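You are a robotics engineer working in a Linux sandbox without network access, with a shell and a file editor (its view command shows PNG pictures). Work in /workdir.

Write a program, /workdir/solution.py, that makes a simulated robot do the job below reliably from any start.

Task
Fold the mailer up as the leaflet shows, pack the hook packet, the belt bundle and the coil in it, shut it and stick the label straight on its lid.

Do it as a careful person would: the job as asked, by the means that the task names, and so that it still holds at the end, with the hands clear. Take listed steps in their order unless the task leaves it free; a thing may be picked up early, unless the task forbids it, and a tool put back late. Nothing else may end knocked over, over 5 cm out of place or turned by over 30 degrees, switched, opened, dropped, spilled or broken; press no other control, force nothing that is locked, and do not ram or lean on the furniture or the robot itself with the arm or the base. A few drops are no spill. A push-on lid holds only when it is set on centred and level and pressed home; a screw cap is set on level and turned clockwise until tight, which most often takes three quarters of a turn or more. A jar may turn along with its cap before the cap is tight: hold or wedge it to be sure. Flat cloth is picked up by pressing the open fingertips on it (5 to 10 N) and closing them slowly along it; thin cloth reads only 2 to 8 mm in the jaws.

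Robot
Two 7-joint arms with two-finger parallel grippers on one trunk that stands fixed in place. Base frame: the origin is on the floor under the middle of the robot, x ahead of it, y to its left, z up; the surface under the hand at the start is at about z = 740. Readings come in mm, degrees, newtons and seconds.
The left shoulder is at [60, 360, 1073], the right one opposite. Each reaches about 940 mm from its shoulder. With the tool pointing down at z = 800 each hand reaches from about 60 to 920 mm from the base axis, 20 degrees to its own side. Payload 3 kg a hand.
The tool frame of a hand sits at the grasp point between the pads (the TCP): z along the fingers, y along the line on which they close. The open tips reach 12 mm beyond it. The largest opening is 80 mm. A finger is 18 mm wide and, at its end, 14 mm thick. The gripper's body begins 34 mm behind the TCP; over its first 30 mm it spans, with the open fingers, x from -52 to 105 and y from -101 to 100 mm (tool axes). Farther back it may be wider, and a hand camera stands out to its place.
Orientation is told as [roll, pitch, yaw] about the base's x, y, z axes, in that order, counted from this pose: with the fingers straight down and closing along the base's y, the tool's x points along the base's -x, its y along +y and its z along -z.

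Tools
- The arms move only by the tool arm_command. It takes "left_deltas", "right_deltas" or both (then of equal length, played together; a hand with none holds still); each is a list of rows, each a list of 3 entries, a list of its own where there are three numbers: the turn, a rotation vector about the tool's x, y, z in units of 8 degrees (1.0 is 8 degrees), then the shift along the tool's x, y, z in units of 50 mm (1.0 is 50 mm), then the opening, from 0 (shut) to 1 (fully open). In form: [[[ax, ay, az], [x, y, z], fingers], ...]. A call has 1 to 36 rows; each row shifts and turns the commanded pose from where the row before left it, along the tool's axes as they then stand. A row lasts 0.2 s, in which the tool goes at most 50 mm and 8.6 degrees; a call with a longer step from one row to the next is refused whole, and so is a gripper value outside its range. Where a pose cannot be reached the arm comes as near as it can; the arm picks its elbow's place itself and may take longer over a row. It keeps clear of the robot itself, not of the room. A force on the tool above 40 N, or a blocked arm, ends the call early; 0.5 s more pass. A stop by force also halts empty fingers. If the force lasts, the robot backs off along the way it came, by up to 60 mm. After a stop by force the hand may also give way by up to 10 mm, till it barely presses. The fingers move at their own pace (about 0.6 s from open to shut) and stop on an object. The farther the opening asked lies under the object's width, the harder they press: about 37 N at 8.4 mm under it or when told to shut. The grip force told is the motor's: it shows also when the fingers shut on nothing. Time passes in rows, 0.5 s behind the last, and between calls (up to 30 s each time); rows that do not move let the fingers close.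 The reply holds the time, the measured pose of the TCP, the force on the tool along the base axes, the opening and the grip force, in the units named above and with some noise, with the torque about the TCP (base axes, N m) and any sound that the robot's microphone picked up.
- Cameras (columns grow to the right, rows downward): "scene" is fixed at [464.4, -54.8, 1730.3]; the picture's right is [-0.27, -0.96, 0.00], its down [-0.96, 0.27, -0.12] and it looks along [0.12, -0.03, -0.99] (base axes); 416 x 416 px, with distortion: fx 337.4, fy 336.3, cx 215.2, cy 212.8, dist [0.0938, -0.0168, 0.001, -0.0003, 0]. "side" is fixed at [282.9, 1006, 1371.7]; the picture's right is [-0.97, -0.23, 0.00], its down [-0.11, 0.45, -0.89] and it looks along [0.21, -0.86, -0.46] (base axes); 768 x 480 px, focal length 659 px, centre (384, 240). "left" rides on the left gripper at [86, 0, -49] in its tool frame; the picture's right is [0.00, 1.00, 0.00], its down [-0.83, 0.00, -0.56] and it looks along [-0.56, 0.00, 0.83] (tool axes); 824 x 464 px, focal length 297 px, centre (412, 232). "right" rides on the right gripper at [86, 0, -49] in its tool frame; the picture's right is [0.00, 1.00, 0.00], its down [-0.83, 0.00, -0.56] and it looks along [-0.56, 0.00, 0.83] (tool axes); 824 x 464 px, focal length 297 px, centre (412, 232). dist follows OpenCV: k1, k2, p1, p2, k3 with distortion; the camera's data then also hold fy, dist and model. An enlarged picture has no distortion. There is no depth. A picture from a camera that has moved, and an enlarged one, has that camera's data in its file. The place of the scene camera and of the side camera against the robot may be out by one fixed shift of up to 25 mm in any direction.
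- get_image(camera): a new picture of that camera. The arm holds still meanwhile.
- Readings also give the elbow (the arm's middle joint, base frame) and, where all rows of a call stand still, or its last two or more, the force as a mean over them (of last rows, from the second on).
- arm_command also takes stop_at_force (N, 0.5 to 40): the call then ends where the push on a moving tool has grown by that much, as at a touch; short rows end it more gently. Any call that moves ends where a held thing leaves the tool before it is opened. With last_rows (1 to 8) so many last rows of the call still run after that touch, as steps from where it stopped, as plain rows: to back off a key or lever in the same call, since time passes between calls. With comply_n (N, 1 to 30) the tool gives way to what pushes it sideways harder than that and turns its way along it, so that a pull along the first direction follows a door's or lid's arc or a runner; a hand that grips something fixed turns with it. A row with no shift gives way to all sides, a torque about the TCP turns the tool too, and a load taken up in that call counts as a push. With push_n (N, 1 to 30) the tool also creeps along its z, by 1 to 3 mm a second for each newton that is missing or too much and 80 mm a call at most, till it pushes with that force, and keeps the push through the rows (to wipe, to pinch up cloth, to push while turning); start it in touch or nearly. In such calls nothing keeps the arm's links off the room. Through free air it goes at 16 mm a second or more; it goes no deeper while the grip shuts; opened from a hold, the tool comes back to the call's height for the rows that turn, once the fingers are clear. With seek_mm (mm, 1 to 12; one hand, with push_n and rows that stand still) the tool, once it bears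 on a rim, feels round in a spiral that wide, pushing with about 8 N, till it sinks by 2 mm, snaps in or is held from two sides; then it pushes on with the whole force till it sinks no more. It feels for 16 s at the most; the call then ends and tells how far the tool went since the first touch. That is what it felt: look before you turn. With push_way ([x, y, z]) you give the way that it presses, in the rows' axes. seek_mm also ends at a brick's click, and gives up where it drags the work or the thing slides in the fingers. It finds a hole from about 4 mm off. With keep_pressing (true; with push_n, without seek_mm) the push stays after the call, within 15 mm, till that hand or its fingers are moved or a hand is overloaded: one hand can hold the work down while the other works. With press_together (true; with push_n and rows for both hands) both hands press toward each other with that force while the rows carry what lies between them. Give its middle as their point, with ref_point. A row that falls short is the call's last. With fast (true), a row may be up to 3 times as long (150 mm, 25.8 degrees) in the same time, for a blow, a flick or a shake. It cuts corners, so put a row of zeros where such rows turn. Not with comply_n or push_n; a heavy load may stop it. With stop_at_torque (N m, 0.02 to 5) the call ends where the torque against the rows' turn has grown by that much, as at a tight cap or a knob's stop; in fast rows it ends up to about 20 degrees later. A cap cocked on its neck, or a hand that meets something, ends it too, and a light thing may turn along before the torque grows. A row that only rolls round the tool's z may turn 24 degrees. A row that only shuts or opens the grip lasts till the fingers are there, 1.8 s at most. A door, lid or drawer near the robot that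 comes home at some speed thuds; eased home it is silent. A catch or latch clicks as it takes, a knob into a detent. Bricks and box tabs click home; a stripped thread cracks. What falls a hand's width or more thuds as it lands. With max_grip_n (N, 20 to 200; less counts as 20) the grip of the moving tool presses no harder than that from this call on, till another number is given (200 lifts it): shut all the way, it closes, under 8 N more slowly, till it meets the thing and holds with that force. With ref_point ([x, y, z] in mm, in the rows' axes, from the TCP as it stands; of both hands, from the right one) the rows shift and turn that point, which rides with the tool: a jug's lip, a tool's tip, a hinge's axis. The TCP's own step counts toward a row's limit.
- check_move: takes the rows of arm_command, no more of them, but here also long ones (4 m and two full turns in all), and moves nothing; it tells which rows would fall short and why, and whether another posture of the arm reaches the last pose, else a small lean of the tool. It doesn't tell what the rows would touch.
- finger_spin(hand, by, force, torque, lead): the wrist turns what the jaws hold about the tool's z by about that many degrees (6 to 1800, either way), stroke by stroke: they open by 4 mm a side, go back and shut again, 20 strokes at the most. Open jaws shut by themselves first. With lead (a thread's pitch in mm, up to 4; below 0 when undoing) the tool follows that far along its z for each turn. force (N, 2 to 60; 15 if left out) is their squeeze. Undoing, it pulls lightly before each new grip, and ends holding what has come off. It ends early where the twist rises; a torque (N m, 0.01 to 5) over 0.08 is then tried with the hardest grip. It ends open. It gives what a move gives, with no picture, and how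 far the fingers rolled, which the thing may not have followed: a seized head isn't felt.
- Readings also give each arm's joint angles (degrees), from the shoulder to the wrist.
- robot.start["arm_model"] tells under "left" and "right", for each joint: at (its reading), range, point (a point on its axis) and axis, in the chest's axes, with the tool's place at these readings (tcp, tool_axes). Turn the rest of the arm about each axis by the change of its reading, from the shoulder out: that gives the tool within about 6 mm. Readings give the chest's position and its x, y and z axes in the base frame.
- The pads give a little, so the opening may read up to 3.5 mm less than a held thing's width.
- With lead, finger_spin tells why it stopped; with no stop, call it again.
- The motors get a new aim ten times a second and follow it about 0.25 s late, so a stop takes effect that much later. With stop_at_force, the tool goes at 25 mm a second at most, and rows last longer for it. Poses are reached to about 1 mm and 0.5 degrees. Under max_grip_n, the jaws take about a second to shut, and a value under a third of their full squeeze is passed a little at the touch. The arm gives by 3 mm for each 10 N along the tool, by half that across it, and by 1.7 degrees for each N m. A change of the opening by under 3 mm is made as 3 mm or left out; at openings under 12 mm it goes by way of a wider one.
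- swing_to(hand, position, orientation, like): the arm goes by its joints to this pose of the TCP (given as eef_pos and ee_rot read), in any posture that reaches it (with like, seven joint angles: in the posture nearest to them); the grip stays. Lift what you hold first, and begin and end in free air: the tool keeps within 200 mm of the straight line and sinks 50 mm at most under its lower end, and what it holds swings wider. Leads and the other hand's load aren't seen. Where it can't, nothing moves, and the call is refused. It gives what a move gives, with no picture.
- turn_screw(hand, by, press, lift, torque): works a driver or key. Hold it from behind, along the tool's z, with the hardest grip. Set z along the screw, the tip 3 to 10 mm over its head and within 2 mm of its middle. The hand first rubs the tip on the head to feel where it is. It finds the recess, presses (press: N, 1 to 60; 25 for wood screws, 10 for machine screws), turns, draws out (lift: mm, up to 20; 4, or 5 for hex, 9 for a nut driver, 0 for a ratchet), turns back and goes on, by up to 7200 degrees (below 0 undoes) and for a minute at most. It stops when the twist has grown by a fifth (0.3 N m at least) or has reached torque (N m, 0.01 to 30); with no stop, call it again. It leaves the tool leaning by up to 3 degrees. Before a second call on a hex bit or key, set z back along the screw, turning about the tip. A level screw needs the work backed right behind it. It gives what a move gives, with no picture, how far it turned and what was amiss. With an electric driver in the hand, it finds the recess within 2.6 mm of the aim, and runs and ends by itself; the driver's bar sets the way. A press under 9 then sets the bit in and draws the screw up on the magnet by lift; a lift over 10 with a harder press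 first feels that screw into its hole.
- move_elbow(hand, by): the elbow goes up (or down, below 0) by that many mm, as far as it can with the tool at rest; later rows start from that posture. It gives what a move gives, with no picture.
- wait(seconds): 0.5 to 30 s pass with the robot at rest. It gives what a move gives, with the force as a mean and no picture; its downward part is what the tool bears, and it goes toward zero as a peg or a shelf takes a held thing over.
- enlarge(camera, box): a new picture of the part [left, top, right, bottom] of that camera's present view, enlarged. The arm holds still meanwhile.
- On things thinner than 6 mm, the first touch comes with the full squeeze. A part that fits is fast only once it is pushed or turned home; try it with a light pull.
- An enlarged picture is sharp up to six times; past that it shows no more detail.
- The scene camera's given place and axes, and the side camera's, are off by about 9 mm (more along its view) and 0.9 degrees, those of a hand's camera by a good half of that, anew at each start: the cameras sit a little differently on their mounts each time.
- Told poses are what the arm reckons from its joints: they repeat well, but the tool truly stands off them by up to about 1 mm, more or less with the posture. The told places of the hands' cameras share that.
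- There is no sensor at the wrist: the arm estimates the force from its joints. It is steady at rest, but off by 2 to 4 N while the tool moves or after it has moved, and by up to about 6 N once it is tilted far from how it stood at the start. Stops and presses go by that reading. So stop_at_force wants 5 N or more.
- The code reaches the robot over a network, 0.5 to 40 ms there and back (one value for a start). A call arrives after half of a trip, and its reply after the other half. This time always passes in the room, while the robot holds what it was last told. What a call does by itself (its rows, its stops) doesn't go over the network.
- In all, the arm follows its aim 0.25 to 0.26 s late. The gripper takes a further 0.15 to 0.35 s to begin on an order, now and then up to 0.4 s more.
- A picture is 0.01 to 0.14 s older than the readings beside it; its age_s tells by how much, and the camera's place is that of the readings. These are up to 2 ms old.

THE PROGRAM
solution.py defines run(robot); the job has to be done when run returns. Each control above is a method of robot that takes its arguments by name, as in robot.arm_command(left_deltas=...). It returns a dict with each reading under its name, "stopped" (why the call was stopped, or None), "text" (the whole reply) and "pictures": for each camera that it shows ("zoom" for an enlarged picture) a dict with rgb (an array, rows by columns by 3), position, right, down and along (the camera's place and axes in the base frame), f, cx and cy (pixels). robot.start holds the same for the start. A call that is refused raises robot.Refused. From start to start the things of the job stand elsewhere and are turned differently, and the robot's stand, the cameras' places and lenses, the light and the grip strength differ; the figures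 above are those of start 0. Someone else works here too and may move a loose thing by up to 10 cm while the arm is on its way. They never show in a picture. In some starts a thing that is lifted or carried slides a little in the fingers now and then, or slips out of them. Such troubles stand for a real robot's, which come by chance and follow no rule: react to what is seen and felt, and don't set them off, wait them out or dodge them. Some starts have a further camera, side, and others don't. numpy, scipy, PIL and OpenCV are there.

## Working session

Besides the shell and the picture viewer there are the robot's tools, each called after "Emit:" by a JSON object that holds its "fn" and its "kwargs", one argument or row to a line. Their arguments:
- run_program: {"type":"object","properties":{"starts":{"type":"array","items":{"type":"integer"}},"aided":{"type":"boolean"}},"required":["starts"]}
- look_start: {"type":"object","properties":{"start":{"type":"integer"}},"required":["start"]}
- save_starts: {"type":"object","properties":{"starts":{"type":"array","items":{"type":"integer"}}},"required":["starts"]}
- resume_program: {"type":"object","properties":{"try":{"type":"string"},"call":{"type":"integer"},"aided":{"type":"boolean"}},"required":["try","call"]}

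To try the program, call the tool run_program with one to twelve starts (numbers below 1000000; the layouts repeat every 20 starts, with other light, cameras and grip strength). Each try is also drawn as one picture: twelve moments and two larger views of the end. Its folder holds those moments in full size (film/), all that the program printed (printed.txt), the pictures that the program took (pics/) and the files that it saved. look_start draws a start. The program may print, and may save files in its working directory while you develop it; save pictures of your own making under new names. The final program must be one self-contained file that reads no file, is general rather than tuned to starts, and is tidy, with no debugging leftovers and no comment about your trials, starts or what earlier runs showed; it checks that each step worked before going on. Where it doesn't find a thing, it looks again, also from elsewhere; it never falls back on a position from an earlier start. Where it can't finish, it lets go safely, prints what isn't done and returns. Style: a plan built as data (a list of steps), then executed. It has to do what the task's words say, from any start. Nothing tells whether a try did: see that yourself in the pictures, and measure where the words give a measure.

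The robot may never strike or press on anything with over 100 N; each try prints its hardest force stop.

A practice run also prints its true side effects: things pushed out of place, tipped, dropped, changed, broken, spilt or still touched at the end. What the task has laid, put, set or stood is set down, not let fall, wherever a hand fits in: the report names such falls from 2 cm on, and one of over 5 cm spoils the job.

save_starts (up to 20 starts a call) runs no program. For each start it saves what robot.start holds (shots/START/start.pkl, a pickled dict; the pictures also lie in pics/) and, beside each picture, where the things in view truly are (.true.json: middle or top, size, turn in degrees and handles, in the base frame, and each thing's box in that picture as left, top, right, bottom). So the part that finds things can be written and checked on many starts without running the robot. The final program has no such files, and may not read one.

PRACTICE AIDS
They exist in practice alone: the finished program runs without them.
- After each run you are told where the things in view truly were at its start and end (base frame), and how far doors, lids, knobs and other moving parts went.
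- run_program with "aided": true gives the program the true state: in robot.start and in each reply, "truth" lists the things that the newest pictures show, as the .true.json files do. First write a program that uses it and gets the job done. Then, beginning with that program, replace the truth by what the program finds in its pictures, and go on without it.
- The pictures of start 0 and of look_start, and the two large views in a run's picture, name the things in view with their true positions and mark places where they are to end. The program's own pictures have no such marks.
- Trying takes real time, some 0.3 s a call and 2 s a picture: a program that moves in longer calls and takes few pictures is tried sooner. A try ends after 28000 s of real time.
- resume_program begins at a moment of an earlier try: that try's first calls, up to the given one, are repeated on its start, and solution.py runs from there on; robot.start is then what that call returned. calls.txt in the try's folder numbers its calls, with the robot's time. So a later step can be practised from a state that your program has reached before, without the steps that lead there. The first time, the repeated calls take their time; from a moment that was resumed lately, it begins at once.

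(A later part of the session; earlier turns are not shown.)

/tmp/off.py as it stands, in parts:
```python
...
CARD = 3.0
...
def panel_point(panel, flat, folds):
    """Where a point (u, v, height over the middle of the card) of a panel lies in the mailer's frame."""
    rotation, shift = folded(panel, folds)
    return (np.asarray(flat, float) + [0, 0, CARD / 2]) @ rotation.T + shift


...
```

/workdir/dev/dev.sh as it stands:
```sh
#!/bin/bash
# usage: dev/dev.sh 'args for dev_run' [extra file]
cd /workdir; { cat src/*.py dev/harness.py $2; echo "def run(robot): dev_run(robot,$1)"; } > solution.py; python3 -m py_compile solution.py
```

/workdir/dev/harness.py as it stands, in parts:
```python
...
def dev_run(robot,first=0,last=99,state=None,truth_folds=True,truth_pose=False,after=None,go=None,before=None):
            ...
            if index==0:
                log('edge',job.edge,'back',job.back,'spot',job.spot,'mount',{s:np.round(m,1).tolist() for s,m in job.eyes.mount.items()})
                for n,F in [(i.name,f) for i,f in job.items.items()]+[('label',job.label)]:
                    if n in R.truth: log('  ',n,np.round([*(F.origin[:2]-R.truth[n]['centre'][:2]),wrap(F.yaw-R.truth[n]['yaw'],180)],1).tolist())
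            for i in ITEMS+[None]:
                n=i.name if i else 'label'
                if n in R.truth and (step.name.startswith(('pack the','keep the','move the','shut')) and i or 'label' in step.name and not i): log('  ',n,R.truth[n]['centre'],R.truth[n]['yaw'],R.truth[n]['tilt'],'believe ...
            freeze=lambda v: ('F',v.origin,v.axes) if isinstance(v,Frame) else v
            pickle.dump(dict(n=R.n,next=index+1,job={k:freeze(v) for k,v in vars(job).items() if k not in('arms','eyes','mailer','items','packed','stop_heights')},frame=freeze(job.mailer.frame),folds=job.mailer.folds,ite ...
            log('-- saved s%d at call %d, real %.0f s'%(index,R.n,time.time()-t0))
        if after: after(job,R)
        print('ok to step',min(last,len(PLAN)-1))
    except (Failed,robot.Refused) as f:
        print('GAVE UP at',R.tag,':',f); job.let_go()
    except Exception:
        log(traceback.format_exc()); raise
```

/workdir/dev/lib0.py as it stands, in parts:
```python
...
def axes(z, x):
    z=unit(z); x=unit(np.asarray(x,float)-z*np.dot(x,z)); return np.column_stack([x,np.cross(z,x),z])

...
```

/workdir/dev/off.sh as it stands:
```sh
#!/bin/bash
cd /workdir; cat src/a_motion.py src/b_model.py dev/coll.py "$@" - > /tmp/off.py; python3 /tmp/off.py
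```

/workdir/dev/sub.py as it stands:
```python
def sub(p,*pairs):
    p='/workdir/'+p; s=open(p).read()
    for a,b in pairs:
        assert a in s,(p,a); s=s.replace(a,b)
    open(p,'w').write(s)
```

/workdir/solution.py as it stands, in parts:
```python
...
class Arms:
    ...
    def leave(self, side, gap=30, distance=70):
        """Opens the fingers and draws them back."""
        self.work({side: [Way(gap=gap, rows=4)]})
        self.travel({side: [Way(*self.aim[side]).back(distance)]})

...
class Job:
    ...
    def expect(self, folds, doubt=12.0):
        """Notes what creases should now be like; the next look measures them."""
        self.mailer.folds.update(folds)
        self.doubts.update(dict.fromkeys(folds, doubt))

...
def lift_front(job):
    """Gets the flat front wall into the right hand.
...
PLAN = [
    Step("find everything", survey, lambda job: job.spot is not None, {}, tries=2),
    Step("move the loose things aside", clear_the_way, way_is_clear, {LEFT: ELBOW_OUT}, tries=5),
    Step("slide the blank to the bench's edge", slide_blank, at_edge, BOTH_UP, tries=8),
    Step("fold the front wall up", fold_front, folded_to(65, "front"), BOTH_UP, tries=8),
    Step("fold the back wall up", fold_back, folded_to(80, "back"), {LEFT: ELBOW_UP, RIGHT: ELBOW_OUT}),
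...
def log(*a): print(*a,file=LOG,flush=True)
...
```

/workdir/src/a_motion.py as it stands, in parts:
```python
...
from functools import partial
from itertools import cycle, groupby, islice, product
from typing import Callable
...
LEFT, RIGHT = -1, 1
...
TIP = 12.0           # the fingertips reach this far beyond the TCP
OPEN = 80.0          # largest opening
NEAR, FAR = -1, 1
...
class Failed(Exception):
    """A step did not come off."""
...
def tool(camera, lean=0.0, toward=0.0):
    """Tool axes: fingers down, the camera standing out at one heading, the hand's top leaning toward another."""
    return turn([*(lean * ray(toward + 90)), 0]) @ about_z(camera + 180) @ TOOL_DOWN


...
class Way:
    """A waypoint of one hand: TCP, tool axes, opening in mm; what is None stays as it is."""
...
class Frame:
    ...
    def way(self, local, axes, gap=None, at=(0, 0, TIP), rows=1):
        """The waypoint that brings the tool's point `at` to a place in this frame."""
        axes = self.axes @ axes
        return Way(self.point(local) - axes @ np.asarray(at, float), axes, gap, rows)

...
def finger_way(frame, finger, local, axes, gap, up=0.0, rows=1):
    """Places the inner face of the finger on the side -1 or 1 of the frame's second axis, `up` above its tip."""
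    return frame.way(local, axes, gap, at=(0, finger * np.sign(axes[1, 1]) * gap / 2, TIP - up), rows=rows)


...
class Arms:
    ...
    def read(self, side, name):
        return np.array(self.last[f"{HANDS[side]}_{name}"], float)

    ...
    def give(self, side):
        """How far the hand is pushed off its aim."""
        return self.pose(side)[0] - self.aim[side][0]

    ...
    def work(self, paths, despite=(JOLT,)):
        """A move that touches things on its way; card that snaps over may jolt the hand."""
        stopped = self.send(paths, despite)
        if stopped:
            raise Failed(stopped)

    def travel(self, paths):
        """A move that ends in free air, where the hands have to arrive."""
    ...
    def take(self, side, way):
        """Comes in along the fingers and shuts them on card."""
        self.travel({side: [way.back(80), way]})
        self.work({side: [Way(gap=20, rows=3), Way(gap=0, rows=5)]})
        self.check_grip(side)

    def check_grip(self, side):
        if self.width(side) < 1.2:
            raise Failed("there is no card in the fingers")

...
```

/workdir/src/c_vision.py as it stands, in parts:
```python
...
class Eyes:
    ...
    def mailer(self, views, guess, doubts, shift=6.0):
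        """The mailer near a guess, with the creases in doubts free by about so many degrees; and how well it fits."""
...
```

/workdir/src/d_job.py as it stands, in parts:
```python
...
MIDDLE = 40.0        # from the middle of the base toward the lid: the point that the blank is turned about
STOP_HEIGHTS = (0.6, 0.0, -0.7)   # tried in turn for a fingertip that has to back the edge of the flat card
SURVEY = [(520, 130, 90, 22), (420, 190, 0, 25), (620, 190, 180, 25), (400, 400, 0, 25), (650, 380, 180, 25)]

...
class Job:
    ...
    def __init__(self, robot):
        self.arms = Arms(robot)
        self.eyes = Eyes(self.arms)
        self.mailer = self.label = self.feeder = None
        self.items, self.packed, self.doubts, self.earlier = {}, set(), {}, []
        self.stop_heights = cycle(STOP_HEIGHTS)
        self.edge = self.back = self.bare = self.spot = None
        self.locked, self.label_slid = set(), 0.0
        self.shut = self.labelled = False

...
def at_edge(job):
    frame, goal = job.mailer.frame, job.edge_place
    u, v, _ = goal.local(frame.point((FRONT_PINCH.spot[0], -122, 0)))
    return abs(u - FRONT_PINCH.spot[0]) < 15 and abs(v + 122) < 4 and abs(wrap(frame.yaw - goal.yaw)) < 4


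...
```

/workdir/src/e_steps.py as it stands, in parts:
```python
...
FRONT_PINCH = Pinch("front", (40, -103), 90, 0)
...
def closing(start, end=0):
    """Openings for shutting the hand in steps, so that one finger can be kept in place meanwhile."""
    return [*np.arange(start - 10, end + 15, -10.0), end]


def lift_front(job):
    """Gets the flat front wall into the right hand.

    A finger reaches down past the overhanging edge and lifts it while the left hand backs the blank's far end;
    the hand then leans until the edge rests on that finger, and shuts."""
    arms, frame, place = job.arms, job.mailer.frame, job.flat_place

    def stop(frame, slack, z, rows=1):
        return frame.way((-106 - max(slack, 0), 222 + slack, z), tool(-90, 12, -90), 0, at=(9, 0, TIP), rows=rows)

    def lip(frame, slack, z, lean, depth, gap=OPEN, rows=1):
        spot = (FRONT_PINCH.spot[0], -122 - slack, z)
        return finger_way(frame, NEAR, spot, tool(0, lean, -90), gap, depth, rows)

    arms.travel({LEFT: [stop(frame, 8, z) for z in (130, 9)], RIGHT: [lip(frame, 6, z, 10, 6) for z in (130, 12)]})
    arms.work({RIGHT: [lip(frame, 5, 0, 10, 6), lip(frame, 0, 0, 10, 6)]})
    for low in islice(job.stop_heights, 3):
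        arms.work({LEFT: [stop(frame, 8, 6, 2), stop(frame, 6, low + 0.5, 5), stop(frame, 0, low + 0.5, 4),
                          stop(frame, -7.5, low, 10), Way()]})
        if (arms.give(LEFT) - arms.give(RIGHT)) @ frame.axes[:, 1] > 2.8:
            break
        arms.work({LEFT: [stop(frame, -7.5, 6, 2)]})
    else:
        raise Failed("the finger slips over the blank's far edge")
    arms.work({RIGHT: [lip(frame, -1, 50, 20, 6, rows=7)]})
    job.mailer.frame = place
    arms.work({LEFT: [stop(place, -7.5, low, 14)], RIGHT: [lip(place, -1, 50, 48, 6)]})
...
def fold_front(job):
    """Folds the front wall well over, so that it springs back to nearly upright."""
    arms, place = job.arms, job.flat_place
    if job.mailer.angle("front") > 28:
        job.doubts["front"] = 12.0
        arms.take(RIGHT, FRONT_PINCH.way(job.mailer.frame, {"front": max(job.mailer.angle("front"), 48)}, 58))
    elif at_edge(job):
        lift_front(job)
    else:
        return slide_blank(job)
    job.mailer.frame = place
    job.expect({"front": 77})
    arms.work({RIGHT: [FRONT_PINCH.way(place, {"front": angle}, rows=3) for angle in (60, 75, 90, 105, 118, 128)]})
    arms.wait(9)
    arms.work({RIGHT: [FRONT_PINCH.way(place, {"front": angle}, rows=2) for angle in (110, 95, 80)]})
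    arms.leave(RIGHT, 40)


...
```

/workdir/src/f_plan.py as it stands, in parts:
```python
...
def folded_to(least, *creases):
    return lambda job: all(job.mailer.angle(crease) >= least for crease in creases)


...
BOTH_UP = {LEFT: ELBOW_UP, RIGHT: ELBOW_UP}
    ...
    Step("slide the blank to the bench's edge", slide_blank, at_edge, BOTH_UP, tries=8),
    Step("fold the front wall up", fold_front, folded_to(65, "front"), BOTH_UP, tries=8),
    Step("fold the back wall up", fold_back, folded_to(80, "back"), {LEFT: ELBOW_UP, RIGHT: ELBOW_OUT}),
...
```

```bash
cd /workdir; python3 - <<'E'
exec(open('/workdir/dev/sub.py').read())
sub('src/a_motion.py',('from itertools import cycle, groupby, islice, product','from itertools import groupby, product'))
sub('src/d_job.py',
('''STOP_HEIGHTS = (0.6, 0.0, -0.7)   # tried in turn for a fingertip that has to back the edge of the flat card
''',''),
('''        self.stop_heights = cycle(STOP_HEIGHTS)
''','''        self.stop_height = 0.8   # of a fingertip that backs the flat card's edge; lowered if it slips over
'''))
s=open('src/e_steps.py').read()
a=s.index('    arms, frame, place = job.arms, job.mailer.frame, job.flat_place\n\n    def stop'); b=s.index('    elif at_edge(job):')
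s=s[:a]+'''    arms, frame, place, low = job.arms, job.mailer.frame, job.flat_place, job.stop_height
    edge = panel_point("front", (FRONT_PINCH.spot[0], -122, -CARD / 2), job.mailer.folds)

    def stop(frame, slack, z, rows=1):
        return frame.way((-106 - max(slack, 0), 222 + slack, z), tool(-90, 12, -90), 0, at=(9, 0, TIP), rows=rows)

    def lip(frame, slack, z, lean, depth, gap=OPEN, rows=1):
        return finger_way(frame, NEAR, (edge[0], edge[1] - slack, max(z, edge[2])), tool(0, lean, -90), gap, depth, rows)

    arms.travel({LEFT: [stop(frame, 8, z) for z in (130, 9)], RIGHT: [lip(frame, 6, z, 10, 6) for z in (130, 12)]})
    arms.work({RIGHT: [lip(frame, 5, 0, 10, 6), lip(frame, 0, 0, 10, 6)]})
    arms.work({LEFT: [stop(frame, 8, 6, 2), stop(frame, 6, low + 0.5, 5), stop(frame, 0, low + 0.3, 4),
                      stop(frame, -7.5, low - 0.2, 10), Way()]})
    job.stop_height = max(low - 0.6, -0.7)
    if (arms.give(LEFT) - arms.give(RIGHT)) @ frame.axes[:, 1] < 2.8:
        raise Failed("the finger slips over the blank's far edge")
    arms.work({RIGHT: [lip(frame, -1, 50, 20, 6, rows=7)]})
    job.mailer.frame = place
    arms.work({LEFT: [stop(frame, -7.5, low + 0.8, 3), stop(place, -7.5, low + 0.8, 14)],
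               RIGHT: [Way(), lip(place, -1, 50, 48, 6)]})
    arms.work({LEFT: [stop(place, -7.5, low + 0.3)], RIGHT: [lip(place, -1, 50, 48, 20, rows=6)]})
    arms.work({RIGHT: [lip(place, -1, 58, 48, 20, gap, 3) for gap in closing(OPEN)] + [Way(rows=4)]})
    arms.travel({LEFT: [stop(place, 15, 5), stop(place, 15, 150), place.way((-260, 120, 220), tool(-130))]})
    arms.check_grip(RIGHT)
    job.stop_height = low


def fold_front(job):
    """Folds the front wall well over, so that it springs back to nearly upright."""
    arms, place, angle = job.arms, job.flat_place, job.mailer.angle("front")
    if angle > 20:
        job.doubts["front"] = 12.0
        arms.take(RIGHT, FRONT_PINCH.way(job.mailer.frame, {"front": max(angle, 48)}, 72))
'''+s[b:]
s=s.replace('''{"front": angle}, rows=3) for angle in (60, 75, 90, 105, 118, 128)]''','''{"front": fold}, rows=3) for fold in (60, 75, 90, 105, 118, 128)]''').replace('''{"front": angle}, rows=2) for angle in (110, 95, 80)]''','''{"front": fold}, rows=2) for fold in (110, 95, 80)]''')
open('src/e_steps.py','w').write(s)
sub('src/f_plan.py',('folded_to(65, "front"), BOTH_UP, tries=8','folded_to(65, "front"), BOTH_UP, tries=14'))
E
python3 - <<'E'
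exec(open('/workdir/dev/sub.py').read())
sub('src/d_job.py',('self.stop_height = 0.8','self.stop_height = 0.6'))
sub('src/e_steps.py',('stop(frame, 0, low + 0.3, 4)','stop(frame, 0, low + 0.5, 4)'),('stop(frame, -7.5, low - 0.2, 10)','stop(frame, -7.5, low, 10)'),
('stop(frame, -7.5, low + 0.8, 3), stop(place, -7.5, low + 0.8, 14)','stop(frame, -7.5, low + 1, 3), stop(place, -7.5, low + 1, 14)'),('stop(place, -7.5, low + 0.3)','stop(place, -7.5, low + 0.5)'),
('''        return finger_way(frame, NEAR, (edge[0], edge[1] - slack, max(z, edge[2])), tool(0, lean, -90), gap, depth, rows)
''','''        spot = (edge[0], edge[1] - slack, max(z, edge[2]))
        return finger_way(frame, NEAR, spot, tool(0, lean, -90), gap, depth, rows)
'''))
E
sed -i "s/,'stop_heights')/)/" dev/harness.py; sed -n 16,68p src/e_steps.py; dev/dev.sh 'truth_folds=False,last=3'
```

```text
def lift_front(job):
    """Gets the flat front wall into the right hand.

    A finger reaches down past the overhanging edge and lifts it while the left hand backs the blank's far end;
    the hand then leans until the edge rests on that finger, and shuts."""
    arms, frame, place, low = job.arms, job.mailer.frame, job.flat_place, job.stop_height
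    edge = panel_point("front", (FRONT_PINCH.spot[0], -122, -CARD / 2), job.mailer.folds)

    def stop(frame, slack, z, rows=1):
        return frame.way((-106 - max(slack, 0), 222 + slack, z), tool(-90, 12, -90), 0, at=(9, 0, TIP), rows=rows)

    def lip(frame, slack, z, lean, depth, gap=OPEN, rows=1):
        spot = (edge[0], edge[1] - slack, max(z, edge[2]))
        return finger_way(frame, NEAR, spot, tool(0, lean, -90), gap, depth, rows)

    arms.travel({LEFT: [stop(frame, 8, z) for z in (130, 9)], RIGHT: [lip(frame, 6, z, 10, 6) for z in (130, 12)]})
    arms.work({RIGHT: [lip(frame, 5, 0, 10, 6), lip(frame, 0, 0, 10, 6)]})
    arms.work({LEFT: [stop(frame, 8, 6, 2), stop(frame, 6, low + 0.5, 5), stop(frame, 0, low + 0.5, 4),
                      stop(frame, -7.5, low, 10), Way()]})
    job.stop_height = max(low - 0.6, -0.7)
    if (arms.give(LEFT) - arms.give(RIGHT)) @ frame.axes[:, 1] < 2.8:
        raise Failed("the finger slips over the blank's far edge")
    arms.work({RIGHT: [lip(frame, -1, 50, 20, 6, rows=7)]})
    job.mailer.frame = place
    arms.work({LEFT: [stop(frame, -7.5, low + 1, 3), stop(place, -7.5, low + 1, 14)],
               RIGHT: [Way(), lip(place, -1, 50, 48, 6)]})
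    arms.work({LEFT: [stop(place, -7.5, low + 0.5)], RIGHT: [lip(place, -1, 50, 48, 20, rows=6)]})
    arms.work({RIGHT: [lip(place, -1, 58, 48, 20, gap, 3) for gap in closing(OPEN)] + [Way(rows=4)]})
    arms.travel({LEFT: [stop(place, 15, 5), stop(place, 15, 150), place.way((-260, 120, 220), tool(-130))]})
    arms.check_grip(RIGHT)
    job.stop_height = low


def fold_front(job):
    """Folds the front wall well over, so that it springs back to nearly upright."""
    arms, place, angle = job.arms, job.flat_place, job.mailer.angle("front")
    if angle > 20:
        job.doubts["front"] = 12.0
        arms.take(RIGHT, FRONT_PINCH.way(job.mailer.frame, {"front": max(angle, 48)}, 72))
    elif at_edge(job):
        lift_front(job)
    else:
        return slide_blank(job)
    job.mailer.frame = place
    job.expect({"front": 77})
    arms.work({RIGHT: [FRONT_PINCH.way(place, {"front": fold}, rows=3) for fold in (60, 75, 90, 105, 118, 128)]})
    arms.wait(9)
    arms.work({RIGHT: [FRONT_PINCH.way(place, {"front": fold}, rows=2) for fold in (110, 95, 80)]})
    arms.leave(RIGHT, 40)


def wing_way(frame, back, lid, wing=0, gap=0, rows=3):
    return WING_PINCH.way(frame, {"back": back, "lid": lid, ("wing", LEFT): wing}, gap, rows)
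```

```bash
cd /workdir; cat > dev/e9.py <<'E'
def half(job,R):
    st=PLAN[3]; act=st.act; n=[0]; pick_=int(R.start['left_eef_pos'][0])%3
    def wrapped(job):
        if n[0]==0 and at_edge(job):
            n[0]=1; lift_front(job); place=job.flat_place; job.mailer.frame=place; job.expect({"front":77})
            top=(48,56,64)[pick_]; log('HALF',top)
            job.arms.work({RIGHT:[FRONT_PINCH.way(place,{"front":top},rows=4),FRONT_PINCH.way(place,{"front":48},rows=3)]})
            job.arms.leave(RIGHT,72)
            raise Failed('test')
        act(job)
    st.act=wrapped
E
dev/dev.sh 'truth_folds=False,last=3,before=half' dev/e9.py; tail -22 solution.py | head -20
```

```text
                if n in R.truth and (step.name.startswith(('pack the','keep the','move the','shut')) and i or 'label' in step.name and not i): log('  ',n,R.truth[n]['centre'],R.truth[n]['yaw'],R.truth[n]['tilt'],'believed',(job.items[i].origin.round() if i else ''))
            freeze=lambda v: ('F',v.origin,v.axes) if isinstance(v,Frame) else v
            pickle.dump(dict(n=R.n,next=index+1,job={k:freeze(v) for k,v in vars(job).items() if k not in('arms','eyes','mailer','items','packed')},frame=freeze(job.mailer.frame),folds=job.mailer.folds,items={i.name:freeze(f) for i,f in job.items.items()},packed=[i.name for i in job.packed],eyes=(job.eyes.mount,job.eyes.cast),truth=R.truth),open('s%d.pkl'%index,'wb'))
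            log('-- saved s%d at call %d, real %.0f s'%(index,R.n,time.time()-t0))
        if after: after(job,R)
        print('ok to step',min(last,len(PLAN)-1))
    except (Failed,robot.Refused) as f:
        print('GAVE UP at',R.tag,':',f); job.let_go()
    except Exception:
        log(traceback.format_exc()); raise
def half(job,R):
    st=PLAN[3]; act=st.act; n=[0]; pick_=int(R.start['left_eef_pos'][0])%3
    def wrapped(job):
        if n[0]==0 and at_edge(job):
            n[0]=1; lift_front(job); place=job.flat_place; job.mailer.frame=place; job.expect({"front":77})
            top=(48,56,64)[pick_]; log('HALF',top)
            job.arms.work({RIGHT:[FRONT_PINCH.way(place,{"front":top},rows=4),FRONT_PINCH.way(place,{"front":48},rows=3)]})
            job.arms.leave(RIGHT,72)
            raise Failed('test')
        act(job)
```

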